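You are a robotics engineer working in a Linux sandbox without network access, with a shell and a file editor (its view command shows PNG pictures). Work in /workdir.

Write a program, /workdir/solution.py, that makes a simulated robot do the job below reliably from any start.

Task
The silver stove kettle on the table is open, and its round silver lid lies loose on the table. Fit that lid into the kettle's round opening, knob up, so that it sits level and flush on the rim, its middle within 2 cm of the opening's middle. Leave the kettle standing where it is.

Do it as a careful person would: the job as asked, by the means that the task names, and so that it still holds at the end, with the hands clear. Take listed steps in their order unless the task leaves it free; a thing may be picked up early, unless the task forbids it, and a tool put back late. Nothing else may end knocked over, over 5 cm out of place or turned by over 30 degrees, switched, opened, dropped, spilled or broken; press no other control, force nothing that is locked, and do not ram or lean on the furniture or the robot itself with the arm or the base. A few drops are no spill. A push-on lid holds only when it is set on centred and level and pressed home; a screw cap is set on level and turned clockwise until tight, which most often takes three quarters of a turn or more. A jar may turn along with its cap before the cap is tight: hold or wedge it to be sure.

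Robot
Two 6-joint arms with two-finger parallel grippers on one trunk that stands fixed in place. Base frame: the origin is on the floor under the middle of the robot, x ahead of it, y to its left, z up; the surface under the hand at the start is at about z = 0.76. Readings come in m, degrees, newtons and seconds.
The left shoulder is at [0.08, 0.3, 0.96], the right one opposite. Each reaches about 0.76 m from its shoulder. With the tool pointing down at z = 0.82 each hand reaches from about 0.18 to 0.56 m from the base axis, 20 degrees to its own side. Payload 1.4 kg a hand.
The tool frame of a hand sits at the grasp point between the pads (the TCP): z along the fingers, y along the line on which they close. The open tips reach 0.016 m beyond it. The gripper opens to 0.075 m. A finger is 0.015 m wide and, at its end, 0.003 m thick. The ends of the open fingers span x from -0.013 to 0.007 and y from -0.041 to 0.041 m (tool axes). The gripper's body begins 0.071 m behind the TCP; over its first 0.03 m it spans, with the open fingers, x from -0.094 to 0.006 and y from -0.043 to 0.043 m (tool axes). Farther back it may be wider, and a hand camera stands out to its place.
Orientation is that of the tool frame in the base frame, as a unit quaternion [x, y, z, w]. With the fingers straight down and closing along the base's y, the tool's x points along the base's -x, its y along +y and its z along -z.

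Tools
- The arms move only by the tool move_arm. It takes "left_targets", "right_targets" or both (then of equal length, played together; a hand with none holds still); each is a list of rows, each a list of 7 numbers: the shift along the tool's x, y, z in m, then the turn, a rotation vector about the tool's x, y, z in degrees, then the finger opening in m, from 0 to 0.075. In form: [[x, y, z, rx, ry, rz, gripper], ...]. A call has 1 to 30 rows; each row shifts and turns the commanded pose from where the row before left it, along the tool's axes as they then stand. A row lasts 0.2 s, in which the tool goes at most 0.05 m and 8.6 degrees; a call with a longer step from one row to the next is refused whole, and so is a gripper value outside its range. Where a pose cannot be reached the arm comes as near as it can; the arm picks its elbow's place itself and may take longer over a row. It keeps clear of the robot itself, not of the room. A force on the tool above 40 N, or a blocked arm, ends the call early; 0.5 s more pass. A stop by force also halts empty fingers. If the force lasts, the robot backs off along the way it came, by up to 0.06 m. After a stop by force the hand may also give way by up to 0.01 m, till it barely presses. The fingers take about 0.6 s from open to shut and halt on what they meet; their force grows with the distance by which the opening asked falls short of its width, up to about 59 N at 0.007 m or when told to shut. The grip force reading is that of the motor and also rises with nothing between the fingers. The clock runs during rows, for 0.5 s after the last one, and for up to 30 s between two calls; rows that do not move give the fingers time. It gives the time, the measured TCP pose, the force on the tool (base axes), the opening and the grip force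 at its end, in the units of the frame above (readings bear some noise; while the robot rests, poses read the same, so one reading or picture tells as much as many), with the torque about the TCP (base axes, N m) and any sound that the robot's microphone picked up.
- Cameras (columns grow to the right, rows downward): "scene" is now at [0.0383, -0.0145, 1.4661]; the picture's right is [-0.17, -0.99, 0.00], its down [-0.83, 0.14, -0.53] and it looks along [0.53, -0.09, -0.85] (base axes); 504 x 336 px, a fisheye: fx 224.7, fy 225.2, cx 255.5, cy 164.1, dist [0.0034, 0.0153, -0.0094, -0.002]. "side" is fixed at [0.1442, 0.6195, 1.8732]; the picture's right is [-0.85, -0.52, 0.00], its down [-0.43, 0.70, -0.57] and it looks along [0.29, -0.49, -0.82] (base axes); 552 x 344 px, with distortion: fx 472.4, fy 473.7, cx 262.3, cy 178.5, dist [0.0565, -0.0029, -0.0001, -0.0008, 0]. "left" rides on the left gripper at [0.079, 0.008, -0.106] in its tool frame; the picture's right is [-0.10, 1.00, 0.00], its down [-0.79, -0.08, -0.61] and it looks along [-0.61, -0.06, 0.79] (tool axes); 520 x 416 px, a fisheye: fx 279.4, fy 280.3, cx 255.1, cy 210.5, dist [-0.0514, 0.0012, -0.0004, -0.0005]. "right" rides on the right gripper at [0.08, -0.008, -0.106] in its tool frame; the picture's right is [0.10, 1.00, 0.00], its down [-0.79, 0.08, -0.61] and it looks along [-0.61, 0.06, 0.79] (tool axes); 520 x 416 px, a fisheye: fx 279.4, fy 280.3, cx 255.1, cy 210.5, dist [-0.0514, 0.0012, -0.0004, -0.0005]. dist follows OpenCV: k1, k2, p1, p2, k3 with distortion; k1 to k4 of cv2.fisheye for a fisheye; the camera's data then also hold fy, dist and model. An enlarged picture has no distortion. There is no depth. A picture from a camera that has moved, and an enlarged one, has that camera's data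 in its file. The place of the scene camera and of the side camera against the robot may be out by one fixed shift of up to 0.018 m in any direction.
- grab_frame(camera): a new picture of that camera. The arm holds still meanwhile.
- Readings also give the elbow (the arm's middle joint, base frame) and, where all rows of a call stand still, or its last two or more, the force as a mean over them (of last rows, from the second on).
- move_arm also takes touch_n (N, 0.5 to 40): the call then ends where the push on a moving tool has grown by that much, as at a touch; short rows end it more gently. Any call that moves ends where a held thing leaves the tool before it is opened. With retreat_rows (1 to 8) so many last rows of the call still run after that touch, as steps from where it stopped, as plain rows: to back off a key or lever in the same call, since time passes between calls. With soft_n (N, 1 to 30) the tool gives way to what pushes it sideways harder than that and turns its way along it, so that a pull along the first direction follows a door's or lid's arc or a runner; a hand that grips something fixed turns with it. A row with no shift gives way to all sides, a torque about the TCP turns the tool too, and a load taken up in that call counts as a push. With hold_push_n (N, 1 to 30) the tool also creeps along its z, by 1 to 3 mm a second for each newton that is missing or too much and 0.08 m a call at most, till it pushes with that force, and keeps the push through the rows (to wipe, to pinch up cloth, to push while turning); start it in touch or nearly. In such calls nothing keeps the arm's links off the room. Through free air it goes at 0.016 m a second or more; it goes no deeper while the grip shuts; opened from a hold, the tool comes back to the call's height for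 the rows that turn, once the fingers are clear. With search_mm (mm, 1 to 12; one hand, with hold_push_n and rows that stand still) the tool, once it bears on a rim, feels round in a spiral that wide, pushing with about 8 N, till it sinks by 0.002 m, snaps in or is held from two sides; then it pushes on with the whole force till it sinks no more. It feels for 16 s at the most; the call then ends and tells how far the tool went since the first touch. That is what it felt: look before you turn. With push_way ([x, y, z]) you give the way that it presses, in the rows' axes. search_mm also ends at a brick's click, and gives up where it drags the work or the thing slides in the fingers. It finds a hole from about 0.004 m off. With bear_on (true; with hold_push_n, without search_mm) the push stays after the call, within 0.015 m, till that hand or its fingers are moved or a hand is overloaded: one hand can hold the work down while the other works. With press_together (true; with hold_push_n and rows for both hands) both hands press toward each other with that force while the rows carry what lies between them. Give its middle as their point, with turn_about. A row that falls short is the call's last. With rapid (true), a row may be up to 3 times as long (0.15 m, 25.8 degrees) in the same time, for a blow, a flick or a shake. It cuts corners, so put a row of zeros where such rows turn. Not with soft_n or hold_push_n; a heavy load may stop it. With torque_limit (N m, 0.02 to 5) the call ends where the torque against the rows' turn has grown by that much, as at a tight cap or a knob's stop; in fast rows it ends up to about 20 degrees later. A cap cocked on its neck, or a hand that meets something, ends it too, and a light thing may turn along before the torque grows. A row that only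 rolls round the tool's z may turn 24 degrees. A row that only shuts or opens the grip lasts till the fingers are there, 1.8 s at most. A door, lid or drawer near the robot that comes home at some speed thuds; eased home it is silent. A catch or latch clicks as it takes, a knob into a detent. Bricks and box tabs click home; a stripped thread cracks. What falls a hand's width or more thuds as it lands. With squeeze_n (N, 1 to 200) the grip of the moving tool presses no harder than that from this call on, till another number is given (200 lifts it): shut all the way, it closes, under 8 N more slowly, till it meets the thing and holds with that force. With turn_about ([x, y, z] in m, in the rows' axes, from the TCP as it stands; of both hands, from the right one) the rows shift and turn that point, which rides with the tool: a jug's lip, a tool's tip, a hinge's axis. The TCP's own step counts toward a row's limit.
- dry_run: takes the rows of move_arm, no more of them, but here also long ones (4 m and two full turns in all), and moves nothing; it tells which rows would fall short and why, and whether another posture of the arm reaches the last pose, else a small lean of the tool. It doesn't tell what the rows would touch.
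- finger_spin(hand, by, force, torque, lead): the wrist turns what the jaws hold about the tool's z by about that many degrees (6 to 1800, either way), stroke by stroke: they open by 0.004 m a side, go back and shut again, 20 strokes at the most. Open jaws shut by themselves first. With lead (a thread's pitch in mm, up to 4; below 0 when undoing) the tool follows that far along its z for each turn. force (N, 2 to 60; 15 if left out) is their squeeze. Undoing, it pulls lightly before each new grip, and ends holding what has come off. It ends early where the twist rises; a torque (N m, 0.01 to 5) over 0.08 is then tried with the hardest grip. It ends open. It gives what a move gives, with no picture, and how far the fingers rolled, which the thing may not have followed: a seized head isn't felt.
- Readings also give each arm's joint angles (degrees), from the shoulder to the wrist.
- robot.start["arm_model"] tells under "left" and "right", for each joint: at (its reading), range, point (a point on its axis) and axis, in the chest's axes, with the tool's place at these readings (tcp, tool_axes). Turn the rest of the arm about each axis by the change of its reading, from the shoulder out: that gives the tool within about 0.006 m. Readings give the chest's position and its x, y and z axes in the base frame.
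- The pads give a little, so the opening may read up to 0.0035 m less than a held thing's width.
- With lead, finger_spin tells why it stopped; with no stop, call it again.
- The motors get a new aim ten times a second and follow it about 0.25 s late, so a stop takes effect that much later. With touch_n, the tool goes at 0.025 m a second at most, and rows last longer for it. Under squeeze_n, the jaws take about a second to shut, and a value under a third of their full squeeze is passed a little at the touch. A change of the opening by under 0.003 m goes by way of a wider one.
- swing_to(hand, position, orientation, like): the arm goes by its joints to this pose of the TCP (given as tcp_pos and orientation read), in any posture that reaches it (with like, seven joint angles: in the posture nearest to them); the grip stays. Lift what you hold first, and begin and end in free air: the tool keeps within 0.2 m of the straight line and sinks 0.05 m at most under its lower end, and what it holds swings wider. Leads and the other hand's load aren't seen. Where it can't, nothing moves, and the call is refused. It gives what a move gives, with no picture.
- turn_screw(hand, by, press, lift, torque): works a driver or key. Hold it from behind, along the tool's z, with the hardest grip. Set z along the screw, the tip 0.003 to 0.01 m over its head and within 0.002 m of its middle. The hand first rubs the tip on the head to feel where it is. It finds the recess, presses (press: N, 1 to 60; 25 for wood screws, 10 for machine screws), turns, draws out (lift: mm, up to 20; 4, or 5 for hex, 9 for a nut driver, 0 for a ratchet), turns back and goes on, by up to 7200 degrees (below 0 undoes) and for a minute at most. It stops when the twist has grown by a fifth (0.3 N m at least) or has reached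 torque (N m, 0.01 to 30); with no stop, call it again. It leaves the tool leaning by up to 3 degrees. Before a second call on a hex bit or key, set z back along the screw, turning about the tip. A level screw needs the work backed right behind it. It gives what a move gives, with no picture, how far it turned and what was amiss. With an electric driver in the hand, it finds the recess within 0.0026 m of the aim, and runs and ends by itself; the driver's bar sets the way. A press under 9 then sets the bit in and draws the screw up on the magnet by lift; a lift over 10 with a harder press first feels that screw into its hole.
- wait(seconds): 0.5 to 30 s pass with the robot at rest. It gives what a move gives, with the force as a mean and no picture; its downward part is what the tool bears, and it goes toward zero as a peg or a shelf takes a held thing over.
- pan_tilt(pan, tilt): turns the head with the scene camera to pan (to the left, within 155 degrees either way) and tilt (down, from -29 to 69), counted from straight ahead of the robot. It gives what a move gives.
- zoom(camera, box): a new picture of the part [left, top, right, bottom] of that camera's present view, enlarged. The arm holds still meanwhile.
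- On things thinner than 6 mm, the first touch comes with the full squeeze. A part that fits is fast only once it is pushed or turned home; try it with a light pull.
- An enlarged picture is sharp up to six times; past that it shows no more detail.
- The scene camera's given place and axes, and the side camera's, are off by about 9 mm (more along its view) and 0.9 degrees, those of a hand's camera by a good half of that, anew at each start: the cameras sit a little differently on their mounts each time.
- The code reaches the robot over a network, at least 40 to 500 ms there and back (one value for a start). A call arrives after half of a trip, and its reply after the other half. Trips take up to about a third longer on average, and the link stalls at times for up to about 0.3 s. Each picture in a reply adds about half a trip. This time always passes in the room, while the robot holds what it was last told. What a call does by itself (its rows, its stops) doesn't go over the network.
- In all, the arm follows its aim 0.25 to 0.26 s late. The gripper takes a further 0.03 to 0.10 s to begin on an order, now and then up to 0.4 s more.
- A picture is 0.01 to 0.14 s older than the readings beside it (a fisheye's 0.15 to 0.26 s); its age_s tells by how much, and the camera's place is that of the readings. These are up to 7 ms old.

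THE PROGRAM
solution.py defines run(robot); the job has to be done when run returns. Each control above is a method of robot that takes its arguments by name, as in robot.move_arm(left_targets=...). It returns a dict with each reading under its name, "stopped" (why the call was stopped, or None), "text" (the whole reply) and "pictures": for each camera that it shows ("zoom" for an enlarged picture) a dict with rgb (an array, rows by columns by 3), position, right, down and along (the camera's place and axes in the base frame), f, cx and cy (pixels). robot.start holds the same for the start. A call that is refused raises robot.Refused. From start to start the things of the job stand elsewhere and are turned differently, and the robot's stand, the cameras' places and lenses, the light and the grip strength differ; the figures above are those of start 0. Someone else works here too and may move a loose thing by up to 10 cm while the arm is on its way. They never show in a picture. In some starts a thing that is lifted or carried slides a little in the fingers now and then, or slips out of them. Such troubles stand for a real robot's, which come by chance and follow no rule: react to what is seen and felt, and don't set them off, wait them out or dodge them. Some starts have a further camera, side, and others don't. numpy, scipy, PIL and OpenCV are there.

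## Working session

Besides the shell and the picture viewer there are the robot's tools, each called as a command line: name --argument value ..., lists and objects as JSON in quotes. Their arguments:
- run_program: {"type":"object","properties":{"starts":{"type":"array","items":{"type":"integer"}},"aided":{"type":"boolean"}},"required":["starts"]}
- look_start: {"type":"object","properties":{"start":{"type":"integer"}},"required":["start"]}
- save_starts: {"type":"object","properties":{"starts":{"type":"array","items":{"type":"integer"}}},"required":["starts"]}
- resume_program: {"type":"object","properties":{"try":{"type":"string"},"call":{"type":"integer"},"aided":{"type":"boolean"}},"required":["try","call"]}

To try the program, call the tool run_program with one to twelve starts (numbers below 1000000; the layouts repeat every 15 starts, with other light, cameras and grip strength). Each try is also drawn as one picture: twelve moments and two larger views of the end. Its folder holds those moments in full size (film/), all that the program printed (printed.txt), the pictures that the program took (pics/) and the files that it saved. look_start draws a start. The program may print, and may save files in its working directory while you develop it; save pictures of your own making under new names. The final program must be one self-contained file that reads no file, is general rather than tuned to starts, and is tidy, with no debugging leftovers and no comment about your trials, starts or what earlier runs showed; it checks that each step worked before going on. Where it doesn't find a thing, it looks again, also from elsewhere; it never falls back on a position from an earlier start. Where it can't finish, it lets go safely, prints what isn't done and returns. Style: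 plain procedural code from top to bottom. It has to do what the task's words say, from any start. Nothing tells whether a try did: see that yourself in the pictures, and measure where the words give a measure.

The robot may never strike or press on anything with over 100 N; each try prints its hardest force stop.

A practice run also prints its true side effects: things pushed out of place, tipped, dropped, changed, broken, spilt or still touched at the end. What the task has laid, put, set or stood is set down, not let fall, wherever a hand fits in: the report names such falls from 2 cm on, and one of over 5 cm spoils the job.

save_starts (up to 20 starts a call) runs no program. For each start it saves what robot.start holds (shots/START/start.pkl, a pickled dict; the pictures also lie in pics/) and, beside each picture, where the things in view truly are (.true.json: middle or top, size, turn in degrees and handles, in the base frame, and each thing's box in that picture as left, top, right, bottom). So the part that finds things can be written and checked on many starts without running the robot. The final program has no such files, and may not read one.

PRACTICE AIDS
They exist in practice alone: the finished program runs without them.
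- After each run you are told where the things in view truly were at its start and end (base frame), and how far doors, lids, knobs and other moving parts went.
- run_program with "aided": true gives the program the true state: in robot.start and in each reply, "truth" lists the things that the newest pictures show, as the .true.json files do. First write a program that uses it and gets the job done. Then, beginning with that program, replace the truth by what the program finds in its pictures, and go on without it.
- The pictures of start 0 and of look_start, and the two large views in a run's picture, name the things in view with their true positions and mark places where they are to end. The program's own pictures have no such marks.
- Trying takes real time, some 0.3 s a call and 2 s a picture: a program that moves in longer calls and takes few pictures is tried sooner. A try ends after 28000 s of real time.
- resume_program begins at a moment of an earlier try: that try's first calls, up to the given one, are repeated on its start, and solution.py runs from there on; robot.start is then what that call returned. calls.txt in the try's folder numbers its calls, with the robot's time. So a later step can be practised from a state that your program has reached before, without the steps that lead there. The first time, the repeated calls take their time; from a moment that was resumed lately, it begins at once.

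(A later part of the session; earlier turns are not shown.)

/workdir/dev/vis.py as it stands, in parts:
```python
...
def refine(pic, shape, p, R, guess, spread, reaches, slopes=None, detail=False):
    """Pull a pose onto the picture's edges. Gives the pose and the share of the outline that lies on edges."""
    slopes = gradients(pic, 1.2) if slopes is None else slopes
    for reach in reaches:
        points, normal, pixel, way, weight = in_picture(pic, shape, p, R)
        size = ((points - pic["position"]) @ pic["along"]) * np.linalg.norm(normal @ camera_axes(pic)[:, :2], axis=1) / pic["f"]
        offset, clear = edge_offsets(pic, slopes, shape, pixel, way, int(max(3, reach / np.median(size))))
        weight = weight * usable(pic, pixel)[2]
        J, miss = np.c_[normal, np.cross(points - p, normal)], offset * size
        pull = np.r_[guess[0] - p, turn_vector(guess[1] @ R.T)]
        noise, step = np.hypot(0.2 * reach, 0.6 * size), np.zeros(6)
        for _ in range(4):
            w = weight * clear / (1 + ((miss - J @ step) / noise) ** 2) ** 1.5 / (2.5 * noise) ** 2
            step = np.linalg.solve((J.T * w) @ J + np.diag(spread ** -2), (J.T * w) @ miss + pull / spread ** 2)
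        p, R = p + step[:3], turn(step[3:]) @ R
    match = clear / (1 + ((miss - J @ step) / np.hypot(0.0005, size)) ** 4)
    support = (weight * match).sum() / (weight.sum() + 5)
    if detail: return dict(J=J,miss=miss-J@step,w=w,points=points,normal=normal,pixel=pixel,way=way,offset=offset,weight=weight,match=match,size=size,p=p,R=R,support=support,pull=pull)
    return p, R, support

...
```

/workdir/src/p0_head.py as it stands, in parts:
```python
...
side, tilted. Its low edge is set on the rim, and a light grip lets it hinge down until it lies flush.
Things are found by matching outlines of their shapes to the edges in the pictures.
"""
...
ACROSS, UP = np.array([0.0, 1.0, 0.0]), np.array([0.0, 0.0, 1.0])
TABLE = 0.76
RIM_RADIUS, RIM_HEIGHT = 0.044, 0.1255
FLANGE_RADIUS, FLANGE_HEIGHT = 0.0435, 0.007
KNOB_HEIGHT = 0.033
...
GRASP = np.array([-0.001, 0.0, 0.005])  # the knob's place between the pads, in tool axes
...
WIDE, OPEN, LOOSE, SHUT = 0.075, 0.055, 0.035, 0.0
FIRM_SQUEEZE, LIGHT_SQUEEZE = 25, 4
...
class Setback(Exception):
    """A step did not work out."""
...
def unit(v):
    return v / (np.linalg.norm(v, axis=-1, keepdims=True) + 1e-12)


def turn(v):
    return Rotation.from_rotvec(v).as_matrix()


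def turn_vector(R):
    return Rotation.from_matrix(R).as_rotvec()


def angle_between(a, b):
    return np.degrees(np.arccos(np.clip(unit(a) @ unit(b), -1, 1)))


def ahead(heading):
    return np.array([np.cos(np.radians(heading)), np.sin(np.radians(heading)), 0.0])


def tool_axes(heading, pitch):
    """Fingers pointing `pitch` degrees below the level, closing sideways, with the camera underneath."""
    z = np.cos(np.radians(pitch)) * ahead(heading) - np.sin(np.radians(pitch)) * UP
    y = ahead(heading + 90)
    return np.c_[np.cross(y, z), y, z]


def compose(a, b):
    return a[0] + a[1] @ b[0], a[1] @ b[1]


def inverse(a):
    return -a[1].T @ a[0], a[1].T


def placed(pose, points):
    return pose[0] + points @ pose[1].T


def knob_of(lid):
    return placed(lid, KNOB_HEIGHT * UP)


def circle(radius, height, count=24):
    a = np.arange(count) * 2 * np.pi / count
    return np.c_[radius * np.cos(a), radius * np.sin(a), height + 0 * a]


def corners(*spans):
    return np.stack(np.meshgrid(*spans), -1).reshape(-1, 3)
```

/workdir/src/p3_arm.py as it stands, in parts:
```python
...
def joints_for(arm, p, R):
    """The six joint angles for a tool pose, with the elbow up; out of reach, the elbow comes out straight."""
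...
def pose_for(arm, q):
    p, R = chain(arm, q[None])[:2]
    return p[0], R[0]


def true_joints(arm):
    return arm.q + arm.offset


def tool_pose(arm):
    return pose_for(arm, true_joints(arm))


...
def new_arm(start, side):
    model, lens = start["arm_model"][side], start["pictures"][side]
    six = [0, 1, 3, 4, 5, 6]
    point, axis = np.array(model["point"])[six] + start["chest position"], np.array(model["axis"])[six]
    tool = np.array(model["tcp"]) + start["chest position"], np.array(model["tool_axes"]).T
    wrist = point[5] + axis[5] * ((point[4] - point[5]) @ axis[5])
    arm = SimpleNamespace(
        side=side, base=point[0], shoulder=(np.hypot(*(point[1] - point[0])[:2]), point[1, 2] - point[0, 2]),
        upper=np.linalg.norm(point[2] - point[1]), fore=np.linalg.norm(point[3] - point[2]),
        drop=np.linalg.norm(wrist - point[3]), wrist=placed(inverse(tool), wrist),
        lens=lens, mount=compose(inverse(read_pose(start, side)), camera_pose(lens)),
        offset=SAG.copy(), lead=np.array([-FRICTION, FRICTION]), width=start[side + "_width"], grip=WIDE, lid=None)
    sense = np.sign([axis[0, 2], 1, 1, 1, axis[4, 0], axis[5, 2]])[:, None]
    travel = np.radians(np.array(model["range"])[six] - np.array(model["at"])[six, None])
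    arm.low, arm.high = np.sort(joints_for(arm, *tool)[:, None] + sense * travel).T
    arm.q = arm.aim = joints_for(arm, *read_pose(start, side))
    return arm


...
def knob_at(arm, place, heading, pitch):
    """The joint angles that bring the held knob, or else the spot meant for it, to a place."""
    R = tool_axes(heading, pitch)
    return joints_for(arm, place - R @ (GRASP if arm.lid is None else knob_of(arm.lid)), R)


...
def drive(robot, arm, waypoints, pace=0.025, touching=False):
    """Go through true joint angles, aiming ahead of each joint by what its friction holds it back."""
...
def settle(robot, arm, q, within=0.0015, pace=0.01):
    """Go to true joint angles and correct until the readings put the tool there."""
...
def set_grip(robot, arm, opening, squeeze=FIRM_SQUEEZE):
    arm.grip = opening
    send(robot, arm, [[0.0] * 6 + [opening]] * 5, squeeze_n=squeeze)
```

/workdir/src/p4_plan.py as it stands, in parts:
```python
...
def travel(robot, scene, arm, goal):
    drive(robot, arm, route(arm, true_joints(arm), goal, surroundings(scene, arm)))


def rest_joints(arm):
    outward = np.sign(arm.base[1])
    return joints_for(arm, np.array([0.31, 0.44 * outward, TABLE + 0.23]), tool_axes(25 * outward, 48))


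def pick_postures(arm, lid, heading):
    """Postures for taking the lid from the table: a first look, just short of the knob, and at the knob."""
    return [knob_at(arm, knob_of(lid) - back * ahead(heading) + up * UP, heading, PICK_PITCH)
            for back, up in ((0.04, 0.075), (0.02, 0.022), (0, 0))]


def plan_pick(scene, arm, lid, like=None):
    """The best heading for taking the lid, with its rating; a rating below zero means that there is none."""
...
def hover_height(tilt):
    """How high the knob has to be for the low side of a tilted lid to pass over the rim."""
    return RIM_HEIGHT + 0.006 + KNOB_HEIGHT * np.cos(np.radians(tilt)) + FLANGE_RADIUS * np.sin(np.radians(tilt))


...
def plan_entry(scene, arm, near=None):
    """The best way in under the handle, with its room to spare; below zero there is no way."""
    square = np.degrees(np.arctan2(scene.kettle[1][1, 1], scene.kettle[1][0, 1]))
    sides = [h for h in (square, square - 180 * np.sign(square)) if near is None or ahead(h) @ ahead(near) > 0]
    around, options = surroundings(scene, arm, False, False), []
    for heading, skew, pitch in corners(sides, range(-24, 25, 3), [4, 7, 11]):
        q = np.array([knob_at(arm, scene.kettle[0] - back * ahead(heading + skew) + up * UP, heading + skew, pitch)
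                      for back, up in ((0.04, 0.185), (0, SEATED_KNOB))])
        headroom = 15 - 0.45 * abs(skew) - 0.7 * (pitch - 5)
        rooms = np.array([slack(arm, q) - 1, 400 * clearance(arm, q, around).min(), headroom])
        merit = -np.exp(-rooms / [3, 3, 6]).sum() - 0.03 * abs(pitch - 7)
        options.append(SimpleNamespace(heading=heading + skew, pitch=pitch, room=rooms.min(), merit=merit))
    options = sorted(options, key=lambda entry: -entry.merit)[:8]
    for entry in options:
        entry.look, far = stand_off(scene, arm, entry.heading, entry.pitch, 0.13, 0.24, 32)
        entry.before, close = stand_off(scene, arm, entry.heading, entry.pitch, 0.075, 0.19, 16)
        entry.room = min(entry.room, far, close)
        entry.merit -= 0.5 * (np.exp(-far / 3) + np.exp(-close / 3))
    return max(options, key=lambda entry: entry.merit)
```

```bash
cd /workdir/src; cat > p1_shapes.py <<'E'
# ---------------------------------------------------------------- shapes

def join(*parts):
    return {name: np.concatenate([part[name] for part in parts]) for name in parts[0]}


def swept(centre, axis, radius, slope=0.0, facing=UP, within=180, dark=0, weight=1.0):
    """A round surface, given by cross-sections. Its outline counts where the surface's normal lies `within`
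    so many degrees of `facing`. `dark` is 1 if it is darker than what lies beyond, -1 if lighter, else 0."""
    ones = np.ones(len(centre))
    part = dict(centre=centre, axis=unit(axis) + 0 * centre, facing=unit(facing) + 0 * centre, radius=radius * ones,
                slope=slope * ones, limit=np.cos(np.radians(within)) * ones, dark=dark * ones, weight=weight * ones)
    return join(dict(part, side=ones), dict(part, side=-ones))


def ring(radius, height, bead, rise, within, count, **look):
    out = circle(1, 0, count)
    facing = np.cos(np.radians(rise)) * out + np.sin(np.radians(rise)) * UP
    return swept(radius * out + height * UP, np.cross(UP, out), bead, 0.0, facing, within, **look)


def tube(points, radius, count, **look):
    lengths = np.r_[0, np.cumsum(np.linalg.norm(np.diff(points, axis=0), axis=1))]
    s = np.linspace(0, lengths[-1], count)
    centre = np.stack([np.interp(s, lengths, column) for column in np.transpose(points)], -1)
    radius = np.interp(s, lengths, radius + 0 * lengths)
    return swept(centre, np.gradient(centre, axis=0), radius, -np.gradient(radius, s), **look)


def turned(heights, radii, count, **look):
    return tube(np.outer(heights, UP), np.array(radii), count, **look)


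def handle_shape():
    """The kettle's dark grip, oval with rounded ends, and the two straps that carry it."""
    a, cap = np.linspace(-0.667, 0.667, 27), np.radians(np.arange(10, 81, 10))
    arc = np.c_[0.0775 * np.sin(a), 0 * a, 0.2134 - 0.0775 * (1 - np.cos(a)) + 0.001 * a ** 4]
    along = np.c_[np.cos(a), 0 * a, -np.sin(a)]
    strap = np.c_[[0.0613, 0.065, 0.0668, 0.0648, 0.0593], np.zeros(5), [0.118, 0.133, 0.151, 0.167, 0.181]]
    parts = []
    for flank in (-ACROSS, ACROSS):
        look = dict(facing=flank, within=90, dark=1, weight=1.5)
        parts.append(swept(arc + 0.0022 * flank, along, 0.0105, **look))
        for end, out in ((arc[0], -along[0]), (arc[-1], along[-1])):
            parts.append(swept(end + 0.0022 * flank + 0.0143 * np.outer(np.sin(cap), out), out,
                               0.005 + 0.0054 * np.cos(cap), 0.378 * np.tan(cap), **look))
            parts.append(tube(strap * [np.sign(end[0]), 1, 1] + 0.0068 * flank, 0.0007, 8,
                              facing=flank, within=90, weight=0.3))
    return join(*parts)


def finger_shape(opening):
    inner = np.array([[0.005, 0, 0.016], [-0.0048, 0, 0.016], [-0.0156, 0, 0.005], [-0.0386, 0, -0.03]])
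    outer = np.array([[0.007, 0.0018, 0.015], [0.007, 0.0066, -0.0127], [0.007, 0.0151, -0.033]])
    tip = np.array([[0.0056, 0.0008, 0.016], [0.0056, 0.0018, 0.016]])
    parts = []
    for s in (-1, 1):
        a, b, c = ((edge + opening / 2 * ACROSS) * [1, s, 1] for edge in (inner, outer, tip))
        parts += [tube(a, 0, 20, facing=-s * ACROSS, within=90, weight=0.5),
                  tube(b, 0, 20, facing=s * ACROSS, within=90, dark=1), tube(c, 0, 2, within=90, dark=1, weight=3)]
    return join(*parts)


HANDLE = handle_shape()
OPEN_KETTLE = join(HANDLE, ring(0.0449, 0.1241, 0.0015, 135, 45, 64, dark=-1),
                   ring(0.0462, 0.1235, 0, 225, 45, 64, dark=-1, weight=0.5))
KETTLE_FROM_ABOVE = join(
    HANDLE, ring(0.0447, RIM_HEIGHT, 0, 180, 90, 64, weight=1.5), ring(0.0965, 0.0054, 0.004, -45, 45, 64, weight=0.5),
    ring(0.0895, 0.0324, 0.01, 10, 12, 64, weight=0.5), turned([0.045, 0.075, 0.102], [0.0994, 0.087, 0.0697], 10, weight=0.3),
    tube([[-0.0839, 0, 0.0754], [-0.0988, 0, 0.0997], [-0.1186, 0, 0.1253]], np.array([0.017, 0.0156, 0.0122]), 10, weight=0.7))
LID_TOP = join(ring(0.0073, 0.034, 0.003, 70, 40, 16, dark=1),
               turned([0.0175, 0.0235, 0.0262, 0.029, 0.032, 0.035, 0.0363],
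                      [0.0056, 0.005, 0.0063, 0.0109, 0.0115, 0.0109, 0.0096], 22, dark=1),
               ring(0.0478, 0.0084, 0.0012, 0, 60, 96),
               ring(0.0487, 0.0095, 0, -80, 15, 64), ring(0.0485, FLANGE_HEIGHT, 0, -80, 15, 64))
LID_FROM_SIDE = join(LID_TOP, ring(0.0432, 0, 0, -75, 25, 64))
LID_FROM_ABOVE = join(ring(0.0061, 0.0311, 0.0055, 40, 50, 32, dark=1, weight=1.5), ring(0.0478, 0.0084, 0.0012, 0, 90, 72))
SMALL_LID = ring(0.042, 0.008, 0.001, 0, 90, 72)
LID_HULL = np.vstack([circle(0.046, -0.002), circle(0.051, 0.009), circle(0.03, 0.017), circle(0.012, 0.037)])
KETTLE_HULL = np.vstack([circle(0.1, 0), circle(0.1, 0.04), circle(0.05, 0.13), [[x, 0, 0.215] for x in (-0.06, 0.06)]])
FINGER_HULL = np.vstack([corners([-0.007, 0.008], [-0.001, 0.004], [0.017]), corners([-0.07, 0.008], [-0.001, 0.026], [-0.05])])


E
cat > p2_see.py <<'E'
# ---------------------------------------------------------------- matching shapes to pictures

def camera_pose(pic):
    return np.array(pic["position"], float), np.array([pic["right"], pic["down"], pic["along"]], float).T


def project(pic, points):
    x, y, z = np.moveaxis((points - pic["pose"][0]) @ pic["pose"][1], -1, 0)
    if pic.get("model") == "fisheye":
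        r = np.hypot(x, y) + 1e-9
        t = np.arctan2(r, z)
        scale = t * np.polyval([*pic["dist"][::-1], 1], t * t) / r
    else:
        scale = 1 / np.maximum(z, 0.01)
    return np.stack([pic["cx"] + pic["f"] * x * scale, pic["cy"] + pic.get("fy", pic["f"]) * y * scale], -1)


def zoom_on(robot, camera, lens, points):
    """An enlarged picture of the part of a camera's view that holds the points."""
    pixel, size = project(lens, points), np.array(lens["rgb"].shape[1::-1])
    low, high = np.clip(pixel.min(0), 0, size - 1), np.clip(pixel.max(0), 0, size - 1)
    if (high - low).min() < 8:
        raise Setback(f"the {camera} camera does not face what it is to see")
    pic = robot.zoom(camera=camera, box=np.r_[low, high].tolist())["pictures"]["zoom"]
    return dict(pic, pose=lens["pose"], hidden=np.zeros(pic["rgb"].shape[:2], np.uint8))


def hide(pic, points):
    """Leave out of the matching whatever the hull of these points covers."""
    cv2.fillConvexPoly(pic["hidden"], cv2.convexHull(np.rint(project(pic, points)).astype(np.int32)), 1)


def outline(pic, shape, p, R):
    """A shape's outline at one pose or many: its points, normals, pixels, normals in the picture and weights."""
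    w = (pic["pose"][0] - p)[..., None, :] @ R - shape["centre"]
    along = (w * shape["axis"]).sum(-1)
    w = w - along[..., None] * shape["axis"]
    far = np.linalg.norm(w, axis=-1) + 1e-9
    c = (shape["radius"] - shape["slope"] * along) / far
    s = shape["side"] * np.sqrt(np.maximum(1 - c * c, 0))
    out = (c[..., None] * w + s[..., None] * np.cross(shape["axis"], w)) / far[..., None]
    normal = unit(out + shape["slope"][:, None] * shape["axis"])
    shows = (np.abs(c) < 1) & ((normal * shape["facing"]).sum(-1) >= shape["limit"])
    points = (shape["centre"] + shape["radius"][:, None] * out) @ np.swapaxes(R, -1, -2) + p[..., None, :]
    normal = normal @ np.swapaxes(R, -1, -2)
    return points, normal, project(pic, points), unit(normal @ pic["pose"][1][:, :2]), shows * shape["weight"]


def in_view(pic, pixel):
    h, w = pic["hidden"].shape
    u, v = (np.rint(np.clip(pixel[..., k], 0, size - 1)).astype(int) for k, size in enumerate((w, h)))
    return u, v, (u > 1) & (v > 1) & (u < w - 2) & (v < h - 2) & (pic["hidden"][v, u] == 0)


def gradients(pic, blur):
    grey = cv2.GaussianBlur(pic["rgb"].astype(np.float32).mean(2), (0, 0), blur)
    level = cv2.GaussianBlur(grey, (0, 0), 6 * blur) + 12
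    return np.dstack([cv2.Sobel(grey, cv2.CV_32F, dx, 1 - dx) / level for dx in (1, 0)]) * np.float32(0.31 * blur)


def nearest_edges(slopes, dark, pixel, way, reach):
    """For each outline pixel, how far along its normal the best edge lies, and how clear that edge is."""
    steps = np.arange(-reach, reach + 1)
    at = (pixel[:, None] + steps[:, None] * way[:, None]).astype(np.float32)
    g = cv2.remap(slopes, at[..., 0], at[..., 1], cv2.INTER_LINEAR)
    size, rise, dark = np.hypot(g[..., 0], g[..., 1]) + 1e-6, (g * way[:, None]).sum(-1), dark[:, None]
    rise = np.where(dark == 0, np.abs(rise), np.maximum(rise * dark, 0))
    clear = rise / np.hypot(size, np.where(dark == 0, 0.05, 0.2)) * (rise / size) ** 6
    clear[:, 1:-1] *= (rise[:, 1:-1] >= rise[:, :-2]) & (rise[:, 1:-1] > rise[:, 2:])
    row, best = np.arange(len(pixel)), 1 + np.argmax((clear * (1 - 0.5 * (steps / reach) ** 2))[:, 1:-1], 1)
    a, b, c = (rise[row, best + k] for k in (-1, 0, 1))
    return steps[best] + np.clip(0.5 * (a - c) / np.minimum(a - 2 * b + c, -1e-9), -1, 1), clear[row, best]


def refine(pic, slopes, shape, pose, guess, doubt, reaches):
    """Pull a pose onto the picture's edges. Gives the pose and the share of the outline that lies on edges."""
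    p, R = pose
    eye, axes = pic["pose"]
    for reach in reaches:
        points, normal, pixel, way, weight = outline(pic, shape, p, R)
        size = np.abs((points - eye) @ axes[:, 2]) * np.linalg.norm(normal @ axes[:, :2], axis=1) / pic["f"]
        offset, clear = nearest_edges(slopes, shape["dark"], pixel, way, int(np.clip(reach / np.median(size), 3, 60)))
        whole, weight = weight.sum(), weight * in_view(pic, pixel)[2]
        J, miss = np.c_[normal, np.cross(points - p, normal)], offset * size
        pull = np.r_[guess[0] - p, turn_vector(guess[1] @ R.T)]
        noise, step = np.hypot(0.2 * reach, 0.6 * size), np.zeros(6)
        for _ in range(4):
            w = weight * clear / (1 + ((miss - J @ step) / noise) ** 2) ** 1.5 / (2.5 * noise) ** 2
            step = np.linalg.solve((J.T * w) @ J + np.diag(doubt ** -2), (J.T * w) @ miss + pull / doubt ** 2)
        p, R = p + step[:3], turn(step[3:]) @ R
    match = clear / (1 + ((miss - J @ step) / np.hypot(0.0005, size)) ** 4)
    return (p, R), (weight * match).sum() / max(weight.sum(), 0.4 * whole, 1)


def direction_maps(pic, play):
    """How well an edge is met within `play` pixels: 16 directions of either sign, then 16 from dark to light."""
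    g = gradients(pic, max(1.0, 0.15 * play))
    size = np.hypot(g[..., 0], g[..., 1]) + 1e-6
    disc = cv2.getStructuringElement(cv2.MORPH_ELLIPSE, (2 * int(0.7 * play) + 1,) * 2)
    rises = [g @ np.float32(ahead(a)[:2]) / size for a in np.arange(16) * 22.5]
    maps = [c ** 8 * size ** 2 / (size ** 2 + 0.15 ** 2) for c in rises[:8]]
    maps += [np.maximum(c, 0) ** 8 * size ** 2 / (size ** 2 + 0.4 ** 2) for c in rises]
    maps = [cv2.blur(cv2.dilate(m, disc), (2 * int(0.7 * play) + 1,) * 2) for m in maps]
    return np.array(maps[:8] + maps)


def rate_poses(pic, maps, shape, p, R):
    scores = []
    for i in range(0, len(p), 500):
        _, _, pixel, way, weight = outline(pic, shape, p[i:i + 500], R[i:i + 500])
        u, v, shown = in_view(pic, pixel)
        sector = np.rint(np.arctan2(way[..., 1], way[..., 0]) * 8 / np.pi).astype(int) + 8 * (shape["dark"] < 0)
        met = np.where(shown, maps[sector % 16 + 16 * (shape["dark"] != 0), v, u], 0.2)
        scores.append((met * weight).sum(1) / (weight.sum(1) + 1))
    return np.concatenate(scores)


def locate(pic, shape, guess, span, count, play, doubt=None):
    """Search for a shape within `span` of a guessed pose (three shifts in m, three turns in degrees) by `count`
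    trials that may each miss by `play` metres. Gives the best pose and the share of its outline that is seen."""
    rng = np.random.default_rng(0)
    metric = np.repeat([1, np.pi / 180], 3)
    span, doubt = span * metric, (np.multiply(span, 0.6) if doubt is None else doubt) * metric
    pivot = shape["centre"].mean(0)[2] * UP
    shape, guess = dict(shape, centre=shape["centre"] - pivot), (placed(guess, pivot), guess[1])
    shows = outline(pic, shape, *guess)[4] > 0 if span[:2].max() < 0.1 else shape["weight"] > 0
    coarse = {name: column[shows][::3] for name, column in shape.items()}
    scale = pic["f"] / np.linalg.norm(guess[0] - pic["pose"][0])
    trials = rng.uniform(-1, 1, (count, 6)) * span
    for width, rounds in ((play, 2), (0.5 * play, 1)):
        maps = direction_maps(pic, max(1.5, width * scale))
        for _ in range(rounds):
            scores = rate_poses(pic, maps, coarse, guess[0] + trials[:, :3], turn(trials[:, 3:]) @ guess[1])
            best = trials[np.argsort(-scores)[:40]]
            jitter = np.minimum(0.3 * span, width * np.repeat([0.8, 12], 3))
            trials = np.vstack([best, np.repeat(best, 30, 0) + rng.normal(size=(1200, 6)) * jitter])
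    slopes, reaches = gradients(pic, 1.2), play * np.array([1, 1, 0.7, 0.5, 0.4, 0.3, 0.25, 0.2])
    pose, support = max((refine(pic, slopes, shape, (guess[0] + t[:3], turn(t[3:]) @ guess[1]), guess, doubt, reaches)
                         for t in np.vstack([best[::5], np.zeros(6)])), key=lambda fit: fit[1])
    return (placed(pose, -pivot), pose[1]), support


E
cat > p5_look.py <<'E'
# ---------------------------------------------------------------- looking

def standing(pose):
    """The nearest pose that stands upright on the table."""
    return np.r_[pose[0][:2], TABLE], turn(np.arctan2(pose[1][1, 0], pose[1][0, 0]) * UP)


def grown(points, margin):
    return (points[:, None] + corners(*[[-margin, margin]] * 3)).reshape(-1, 3)


def is_coloured(pic, lid):
    """Whether a lid is much redder than the table round it, as earthenware is and steel is not."""
    redness = []
    for radius in (0.028, 0.075):
        u, v, _ = in_view(pic, project(pic, placed(lid, circle(radius, 0.01, 40))))
        red, _, blue = np.median(pic["rgb"][v, u], 0) + 5
        redness.append(red / blue)
    return redness[0] > 1.3 * redness[1]


def lid_fit(kettle, lid):
    """How a lid sits on the kettle: metres off the middle, metres above its seat, and degrees of tilt."""
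    seat = placed(inverse(kettle), placed(lid, FLANGE_HEIGHT * UP))
    return np.hypot(*seat[:2]), seat[2] - RIM_HEIGHT, angle_between(kettle[1][:, 2], lid[1][:, 2])


def seated_lid(kettle):
    return placed(kettle, (RIM_HEIGHT - FLANGE_HEIGHT) * UP), kettle[1]


def survey(robot, scene):
    """Find the kettle, its lid and what else lies about with the head's camera."""
    holding = any(arm.lid is not None for arm in scene.arms.values())
    middle = np.array([0.54, 0.03, TABLE]), np.eye(3)
    for pan, tilt, leftward in ((2, 55, 0), (22, 58, 0.2), (-20, 58, -0.2), (2, 62, 0)):
        robot.pan_tilt(pan=pan, tilt=tilt)
        lens = robot.grab_frame(camera="scene")["pictures"]["scene"]
        lens = dict(lens, pose=camera_pose(lens))
        guess = middle[0] + leftward * ACROSS, middle[1]
        wide = zoom_on(robot, "scene", lens, guess[0] + corners([-0.26, 0, 0.26], [-0.44, 0, 0.44], [0]))
        rough, _ = locate(wide, KETTLE_FROM_ABOVE, guess, [0.24, 0.42, 0, 0, 0, 180], 50000, 0.012, [1, 1, 0.01, 0.6, 0.6, 360])
        close = zoom_on(robot, "scene", lens, grown(placed(rough, KETTLE_HULL), 0.03))
        kettle, support = max((locate(close, KETTLE_FROM_ABOVE, (rough[0], turn(half * np.pi * UP) @ rough[1]),
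                                      [0.015, 0.015, 0.015, 1.5, 1.5, 6], 1000, 0.004) for half in (0, 1)), key=lambda fit: fit[1])
        if support < 0.45:
            continue
        scene.kettle, scene.lid, scene.others = standing(kettle), None, []
        hide(wide, placed(kettle, KETTLE_HULL))
        for shape in (LID_FROM_ABOVE, SMALL_LID, LID_FROM_ABOVE):
            if shape is LID_FROM_ABOVE and (holding or scene.lid is not None):
                continue
            flat = np.r_[guess[0][:2], kettle[0][2]], guess[1]
            lid, support = locate(wide, shape, flat, [0.28, 0.45, 0, 0, 0, 0], 30000, 0.005, [1, 1, 0.005, 0.6, 0.6, 0.6])
            hide(wide, placed(lid, LID_HULL))
            if support > 0.35 and is_coloured(wide, lid):
                scene.others.append(standing(lid)[0])
            elif support > 0.4 and shape is LID_FROM_ABOVE:
                near = zoom_on(robot, "scene", lens, grown(placed(lid, LID_HULL), 0.03))
                lid, support = locate(near, shape, lid, [0.015, 0.015, 0.01, 2, 2, 0.1], 1500, 0.003)
                scene.lid = standing(lid) if support > 0.55 else None
        scene.wall = max([scene.kettle[0][0] + 0.11] + [place[0] + 0.05 for place in scene.others]
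                         + ([] if scene.lid is None else [scene.lid[0][0] + 0.07]))
        if holding or scene.lid is not None:
            return
        lid, support = locate(close, LID_FROM_ABOVE, seated_lid(kettle), [0.02, 0.02, 0.012, 18, 18, 0.1], 6000, 0.003)
        if support > 0.5:
            scene.lid = compose(scene.kettle, compose(inverse(kettle), lid))
            return
    raise Setback("the head's camera does not find the " + ("kettle" if scene.kettle is None else "lid"))


def hand_picture(robot, arm, points, fingers=True):
    """What a hand's camera sees of some points, placed where the hand is believed to be."""
    tool = tool_pose(arm)
    pic = zoom_on(robot, arm.side, dict(arm.lens, pose=compose(tool, arm.mount)), points)
    for s in (-1, 1) * fingers:
        hide(pic, placed(tool, (FINGER_HULL + arm.width / 2 * ACROSS) * [1, s, 1]))
    return pic


def calibrate_camera(robot, arm):
    """Learn from its own fingertips how a hand's camera sits on the hand."""
    tool = tool_pose(arm)
    pic = hand_picture(robot, arm, placed(tool, corners([0.01], [-0.058, 0.058], [-0.02, 0.035])), fingers=False)
    seen, support = locate(pic, finger_shape(arm.width), tool, [0.013] * 3 + [0] * 3, 5000, 0.002, [0.005] * 3 + [0.5] * 3)
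    if support < 0.55:
        raise Setback(f"the {arm.side} camera does not make out its fingers")
    arm.mount, arm.calibrated = compose(inverse(seen), pic["pose"]), True


def reconcile(arm, expected, seen, doubt):
    """Share the gap between where a thing was expected and where it is seen between the thing, which may be
    off by `doubt`, and the arm's joints, which are never quite where they read. Gives the thing's pose."""
    q, relative = true_joints(arm), compose(inverse(tool_pose(arm)), seen)
    poses = [compose(pose_for(arm, q + step), relative) for step in 1e-3 * np.eye(6)] + [expected]
    gaps = np.array([np.r_[p - seen[0], turn_vector(R @ seen[1].T)] for p, R in poses])
    A, play = gaps[:6].T / 1e-3, np.radians(1.5) ** 2
    doubt = doubt * np.repeat([1, np.pi / 180], 3)
    arm.offset = arm.offset + play * A.T @ np.linalg.solve(play * A @ A.T + np.diag(doubt ** 2), gaps[6])
    return compose(tool_pose(arm), relative)


def see_lid_on_table(robot, scene, arm, near):
    """Update the lid's place from the hand's camera. Gives how far from the expected place it was."""
    expected = scene.lid
    for reach, height, tilt, count, play in ((0.012, 0.008, 3, 2000, 0.003), (0.04, 0.025, 6, 12000, 0.004),
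                                             (0.13, 0.02, 4, 50000, 0.005))[not near:]:
        pic = hand_picture(robot, arm, grown(placed(expected, LID_HULL), height) + corners([0], [0], [0])
                           if reach < 0.02 else expected[0] + np.vstack([circle(0.06 + reach, z) for z in (-0.02, 0.06)]))
        seen, support = locate(pic, LID_FROM_SIDE, expected, [reach, reach, height, tilt, tilt, 0.1], count, play)
        if support > 0.5 and not is_coloured(pic, seen):
            moved = np.linalg.norm(knob_of(seen) - knob_of(expected))
            scene.lid = reconcile(arm, standing(expected), seen, [0.1, 0.1, 0.001, 0.5, 0.5, 90])
            return moved
    raise Setback("the lid is not where it was")


def see_lid_in_hand(robot, arm):
    """Check that the lid is held, and measure how it sits between the fingers."""
    if arm.width > 0.008:
        tool = tool_pose(arm)
        expected = compose(tool, arm.lid)
        pic = hand_picture(robot, arm, grown(placed(expected, LID_HULL), 0.012))
        for reach, tilt, count in ((0.006, 6, 1500), (0.02, 35, 30000)):
            seen, support = locate(pic, LID_FROM_SIDE, expected, [reach] * 3 + [tilt, tilt, 0.1], count, 0.003)
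            if support > 0.5:
                arm.lid = compose(inverse(tool), seen)
                return
    else:
        arm.lid = None
    raise Setback("the lid is not held as it should be")


def kettle_picture(robot, scene, arm, margin):
    pic = hand_picture(robot, arm, grown(placed(scene.kettle, corners([-0.07, 0.07], [0], [0.115, 0.225])), margin))
    if arm.lid is not None:
        hide(pic, placed(compose(tool_pose(arm), arm.lid), LID_HULL))
    return pic


def see_kettle(robot, scene, arm, shape, first=False):
    """Measure how the hand stands to the kettle. Gives the picture and the kettle's pose in it."""
    reach, tilt, yaw, count, play = (0.045, 6, 8, 25000, 0.005) if first else (0.012, 1.5, 1.5, 1500, 0.003)
    pic = kettle_picture(robot, scene, arm, 0.6 * reach + 0.005)
    seen, support = locate(pic, shape, scene.kettle, [reach] * 3 + [tilt, tilt, yaw], count, play)
    if support < 0.55:
        raise Setback("the kettle is not where it was")
    doubt = [0.015, 0.015, 0.001, 0.3, 0.3, 1] if first else [0.001, 0.001, 0.001, 0.2, 0.2, 0.2]
    scene.kettle = reconcile(arm, standing(scene.kettle), seen, doubt)
    return pic, seen


def see_lid_on_kettle(robot, scene, arm, first=False):
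    """Measure with the hand's camera where the lid lies on the kettle."""
    pic, kettle = see_kettle(robot, scene, arm, HANDLE, first)
    fits = [locate(pic, LID_TOP, seated_lid(kettle), span, count, 0.003) for span, count in
            (([0.003, 0.003, 0.003, 2, 2, 0.1], 500), ([0.02, 0.02, 0.015, 20, 20, 0.1], 20000))]
    lid, support = max(fits, key=lambda fit: fit[1])
    if support < 0.45:
        raise Setback("the lid is not seen on the kettle")
    scene.lid = compose(scene.kettle, compose(inverse(kettle), lid))


E
cat > p6_task.py <<'E'
# ---------------------------------------------------------------- the steps of the job

def clear_view(robot, scene):
    """Lift both hands off the table and take them aside, where the head's camera sees past them."""
    for arm in scene.arms.values():
        p, R = tool_pose(arm)
        drive(robot, arm, [joints_for(arm, p + shift, R) for shift in ([-0.05, 0, 0.06], [-0.125, 0, 0.09])]
              + [rest_joints(arm)], pace=0.035)


def withdraw(robot, scene, arm):
    """Back out the way the hand came in, and go to rest."""
    while arm.way_out:
        drive(robot, arm, [arm.way_out.pop()], pace=0.012)
    if np.abs(true_joints(arm) - rest_joints(arm)).max() > 0.1:
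        travel(robot, scene, arm, rest_joints(arm))


def choose_arm(scene):
    """The arm with the best way to the seat among those that can take the lid."""
    options = []
    for arm in scene.arms.values():
        entry, room = plan_entry(scene, arm), plan_pick(scene, arm, scene.lid)[0]
        if min(entry.room, room) > 0:
            options.append((entry.merit - np.exp(-room / 3) - 0.2 * abs(scene.lid[0][1] - arm.base[1]), arm))
    if not options:
        raise Setback("neither arm reaches both the lid and the kettle's opening")
    return max(options, key=lambda option: option[0])[1]


def close_on_knob(robot, scene, arm):
    lid = compose(inverse(tool_pose(arm)), scene.lid)
    set_grip(robot, arm, SHUT)
    if not 0.017 < arm.width < 0.027:
        set_grip(robot, arm, OPEN)
        raise Setback("the fingers missed the knob")
    arm.lid, scene.lid = (lid[0] - knob_of(lid)[1] * ACROSS, lid[1]), None


def take_lid(robot, scene, arm):
    """Close in on the knob in three stages, with a look at each, and lift the lid."""
    set_grip(robot, arm, OPEN)
    stage, heading = 0, None
    for _ in range(14):
        if stage == 0:
            room, heading = plan_pick(scene, arm, scene.lid, heading)
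            if room < 0:
                raise Setback(f"the lid lies out of the {arm.side} arm's reach")
        postures = pick_postures(arm, scene.lid, heading)
        if stage == 0:
            travel(robot, scene, arm, postures[0])
        else:
            arm.way_out = postures[:1]
            settle(robot, arm, postures[stage], within=(0.004, 0.0015)[stage - 1])
        moved = see_lid_on_table(robot, scene, arm, near=stage > 0)
        miss = placed(inverse(tool_pose(arm)), knob_of(scene.lid)) - GRASP
        if moved > (0.045, 0.012, 0.008)[stage]:
            while arm.way_out:
                drive(robot, arm, [arm.way_out.pop()], pace=0.012)
            stage = 0
        elif stage < 2:
            stage += 1
        elif np.abs(miss * [1, 0.6, 1]).max() < 0.0025:
            close_on_knob(robot, scene, arm)
            p, R = tool_pose(arm)
            drive(robot, arm, [joints_for(arm, p + 0.035 * UP, R)], pace=0.008)
            arm.way_out = []
            see_lid_in_hand(robot, arm)
            return
    raise Setback("the fingers do not get round the knob")


def hinge_path(scene, arm, entry):
    """Knob places from above the opening down to the seat, with the lid's low side kept against the rim."""
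    axis = tool_axes(entry.heading, entry.pitch) @ arm.lid[1][:, 2]
    tilt, uphill = angle_between(axis, UP), -unit(axis * [1, 1, 0])
    t = np.radians(tilt) * np.array([1, 1, 0.75, 0.5, 0.25, 0])
    out = FLANGE_RADIUS * np.cos(t) - (KNOB_HEIGHT - FLANGE_HEIGHT) * np.sin(t) - RIM_RADIUS
    up = FLANGE_RADIUS * np.sin(t) + (KNOB_HEIGHT - FLANGE_HEIGHT) * np.cos(t) + RIM_HEIGHT
    out += min(tilt / 10, 1) * np.array([0.001, 0.001, -0.001, -0.0025, -0.003, -0.002])
    up[0], up[-1] = hover_height(tilt), up[-1] - 0.002
    middle = placed(scene.kettle, RIM_HEIGHT * UP) - RIM_HEIGHT * UP
    return middle + out[:, None] * uphill + up[:, None] * UP


def bring_lid(robot, scene, arm):
    """Carry the lid to the kettle and in under the handle. Gives the way in."""
    entry = plan_entry(scene, arm)
    if entry.room < 0:
        raise Setback(f"the {arm.side} arm has no way in under the handle")
    travel(robot, scene, arm, entry.look)
    see_lid_in_hand(robot, arm)
    see_kettle(robot, scene, arm, OPEN_KETTLE, first=True)
    settle(robot, arm, plan_entry(scene, arm, entry.heading).look, within=0.004)
    see_kettle(robot, scene, arm, OPEN_KETTLE)
    entry = plan_entry(scene, arm, entry.heading)
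    if entry.room < 0:
        raise Setback(f"the {arm.side} arm has no way in under the handle")
    arm.way_out = [entry.look]
    settle(robot, arm, entry.before, within=0.003)
    see_lid_in_hand(robot, arm)
    see_kettle(robot, scene, arm, HANDLE)
    return entry


def seat_lid(robot, scene, arm, entry):
    """Line the lid up over the opening, hinge it down, let go and back out."""
    for _ in range(5):
        hover = hinge_path(scene, arm, entry)[0]
        q = knob_at(arm, hover, entry.heading, entry.pitch)
        arm.way_out = [entry.look, entry.before, q]
        settle(robot, arm, q, within=0.001, pace=0.006)
        see_kettle(robot, scene, arm, HANDLE)
        miss = placed(tool_pose(arm), knob_of(arm.lid)) - hinge_path(scene, arm, entry)[0]
        if np.linalg.norm(miss * [1, 1, 0.6]) < 0.002:
            break
    path = hinge_path(scene, arm, entry)
    set_grip(robot, arm, SHUT, LIGHT_SQUEEZE)
    drive(robot, arm, [knob_at(arm, place, entry.heading, entry.pitch) for place in path[1:]], pace=0.003, touching=True)
    see_kettle(robot, scene, arm, HANDLE)
    arm.aim, last = arm.aim, placed(tool_pose(arm), knob_of(arm.lid))
    way_out = [knob_at(arm, last - back * ahead(entry.heading) + up * UP, entry.heading, entry.pitch)
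               for back, up in ((0.04, 0.01), (0.02, 0.004), (0.003, 0.002))]
    set_grip(robot, arm, LOOSE)
    arm.lid, arm.way_out = None, [entry.look, entry.before] + way_out
    drive(robot, arm, arm.way_out[::-1], pace=0.008)
    arm.way_out = []


def is_flush(scene):
    off, above, tilt = lid_fit(scene.kettle, scene.lid)
    return off < 0.006 and above < 0.0025 and tilt < 3.5


def run(robot):
    scene = SimpleNamespace(arms={side: new_arm(robot.start, side) for side in ("left", "right")}, kettle=None, lid=None)
    clear_view(robot, scene)
    for arm in scene.arms.values():
        calibrate_camera(robot, arm)
    for _ in range(4):
        try:
            survey(robot, scene)
            if scene.lid is not None and scene.lid[0][2] > TABLE + 0.05:
                print("on kettle", lid_fit(scene.kettle, scene.lid))
                return
            if scene.lid is not None:
                arm = choose_arm(scene)
                take_lid(robot, scene, arm)
            entry = bring_lid(robot, scene, arm)
            seat_lid(robot, scene, arm, entry)
            see_lid_on_kettle(robot, scene, arm)
            print("hand sees", lid_fit(scene.kettle, scene.lid))
        except (Setback, robot.Refused) as trouble:
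            print("Setback:", trouble)
        withdraw(robot, scene, arm)
E
sed -i 's/grip=WIDE, lid=None)/grip=WIDE,\n        lid=None, way_out=[], calibrated=False)/' p3_arm.py
sed -i 's/entry.pitch, 0.075, 0.19, 16)/entry.pitch, 0.06, 0.187, 12)/' p4_plan.py
cat > dev_log.py <<'E'


# ---- development logging (not part of the final program)
import pickle as _pk, traceback as _tb
_S = dict(truth={}, t=0, fits=[], log=[], n=0, reply=None)
np.set_printoptions(linewidth=200, suppress=True, precision=1)
def _log(*a):
    _S["log"].append("%5.1f " % _S["t"] + " ".join(str(x) for x in a))
class _Proxy:
    def __init__(s, r): s._r = r; s.start = r.start; s.Refused = r.Refused
    def __getattr__(s, k):
        def f(**kw):
            r = getattr(s._r, k)(**kw); _S["n"] += 1
            _S["t"] = r.get("time", _S["t"])
            for t in r.get("truth") or []: _S["truth"][t["name"]] = t
            if k == "move_arm": _S["reply"] = r
            if r.get("stopped") or "sound" in r["text"] or "reach" in r["text"]: _log("!!", k, r.get("stopped"), [l for l in r["text"].split("\n") if "sound" in l or "reach" in l])
            return r
        return f
def _rel(scene):
    T = _S["truth"]
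    if "stove kettle" not in T or "stove kettle lid" not in T: return None
    return np.array(T["stove kettle lid"]["handles"][0]) - np.r_[T["stove kettle"]["handles"][0][:2], TABLE]
def _name(shape):
    return ([k for k, v in globals().items() if v is shape and k.isupper()] + ["fingers"])[0]
_locate = locate
def locate(pic, shape, guess, span, count, play, doubt=None):
    pose, s = _locate(pic, shape, guess, span, count, play, doubt)
    _log("   fit#%d call %d" % (len(_S["fits"]), _S["n"]), _name(shape), "%.2f" % s, 1000 * (pose[0] - guess[0]), np.degrees(turn_vector(pose[1] @ guess[1].T)))
    _S["fits"].append(dict(pic={k: (cv2.imencode(".png", v)[1] if k in ("rgb", "hidden") else v) for k, v in pic.items()}, shape=_name(shape), guess=guess, span=span, count=count, play=play, doubt=doubt, pose=pose, support=s, truth=dict(_S["truth"])))
    return pose, s
def _wrap(name, after=None):
    fn = globals()[name]
    def g(*a, **k):
        if after is None: _log(name)
        r = fn(*a, **k)
        if after: after(r, *a, **k)
        return r
    globals()[name] = g
def _frame(arm):
    z = tool_pose(arm)[1][:, 2]; f = unit(z * [1, 1, 0]); return np.array([f, np.cross(UP, f), UP])
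def _after_kettle(r, robot, scene, arm, *a, **k):
    F = _frame(arm); o = ["offset", np.degrees(arm.offset)]
    if arm.lid is not None:
        b = placed(tool_pose(arm), knob_of(arm.lid)) - (placed(scene.kettle, RIM_HEIGHT * UP) - RIM_HEIGHT * UP); o += ["knob believed", 1000 * F @ b]
        if _rel(scene) is not None: o += ["true-believed", 1000 * F @ (_rel(scene) - b), "tilt", _S["truth"]["stove kettle lid"]["tilt"], "/ %.0f" % angle_between((tool_pose(arm)[1] @ arm.lid[1])[:, 2], UP)]
    _log(" kettle:", *o)
_wrap("see_kettle", _after_kettle)
_wrap("see_lid_in_hand", lambda r, robot, arm: _log(" in hand: knob", 1000 * knob_of(arm.lid), "pitch %.1f roll %.1f" % (np.degrees(np.arctan2(-arm.lid[1][2, 2], -arm.lid[1][0, 2])), np.degrees(arm.lid[1][1, 2])), "w", arm.width))
_wrap("see_lid_on_table", lambda r, robot, scene, arm, near: _log(" on table: moved %.0f" % (1000 * r), "knob in tool", 1000 * placed(inverse(tool_pose(arm)), knob_of(scene.lid)), "offset", np.degrees(arm.offset), _S["truth"].get("stove kettle lid", {}).get("handles")))
_wrap("drive", lambda r, robot, arm, w, *a, **k: _log("   drive", arm.side[0], len(w), "miss", 1000 * _frame(arm) @ (tool_pose(arm)[0] - pose_for(arm, w[-1])[0]), "F", _S["reply"][arm.side + "_force"]))
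_wrap("plan_entry", lambda e, scene, arm, *a: _log(" entry", arm.side, "h %.0f p %d room %.1f merit %.2f" % (e.heading, e.pitch, e.room, e.merit)))
_wrap("set_grip", lambda r, robot, arm, *a: _log(" grip", a, arm.width, _S["reply"][arm.side + "_grip_force"], None if _rel(0) is None else (1000 * _frame(arm) @ _rel(0), _S["truth"]["stove kettle lid"]["tilt"])))
_wrap("see_lid_on_kettle", lambda r, robot, scene, arm, *a, **k: _log(" on kettle:", np.array(lid_fit(scene.kettle, scene.lid)) * [1000, 1000, 1]))
for _n in ("survey", "take_lid", "bring_lid", "seat_lid", "withdraw"): _wrap(_n)
_run, _print = run, print
def print(*a):
    _log(*a); _print(*a)
def run(robot):
    try: _run(_Proxy(robot))
    except Exception: print(_tb.format_exc()[-700:])
    open("log.txt", "w").write("\n".join(_S["log"]) + "\n"); _pk.dump(_S["fits"], open("fits.pkl", "wb"))
E
cat > ../build.sh <<'E'
#!/bin/sh
cd /workdir/src
cat p0_head.py p1_shapes.py p2_see.py p3_arm.py p4_plan.py p5_look.py p6_task.py > ../core.py
if [ "$1" = final ]; then cp ../core.py ../solution.py; else cat ../core.py dev_log.py $2 > ../solution.py; fi
cd ..; python3 -c "import solution"
E
chmod +x ../build.sh; ../build.sh
```

```text
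(no output)
```

run_program --starts '[2]' --aided true

```text
start 2: the program ran to its end; ended at 113 s after 55 calls; force stops 0; side effects: none; picture: runs/016_start2/film.png
truly, at the start (base frame, m): stove kettle lid middle [0.423, -0.201, 0.778], turned 3.0 degrees; stove kettle middle [0.588, 0.092, 0.872], turned -82.0 degrees; teapot lid middle [0.589, -0.24, 0.78], turned 90.0 degrees
truly, at the end (base frame, m): stove kettle lid middle [0.6, 0.079, 0.904], turned -45.0 degrees; stove kettle middle [0.588, 0.092, 0.872], turned -82.0 degrees; teapot lid middle [0.589, -0.24, 0.78], turned 90.0 degrees
hand sees (np.float64(0.013979070276706378), np.float64(0.007554236743235576), np.float64(15.828355480541262))
on kettle (np.float64(0.01283801496246339), np.float64(0.005873474585821825), np.float64(8.480440447908022))
```

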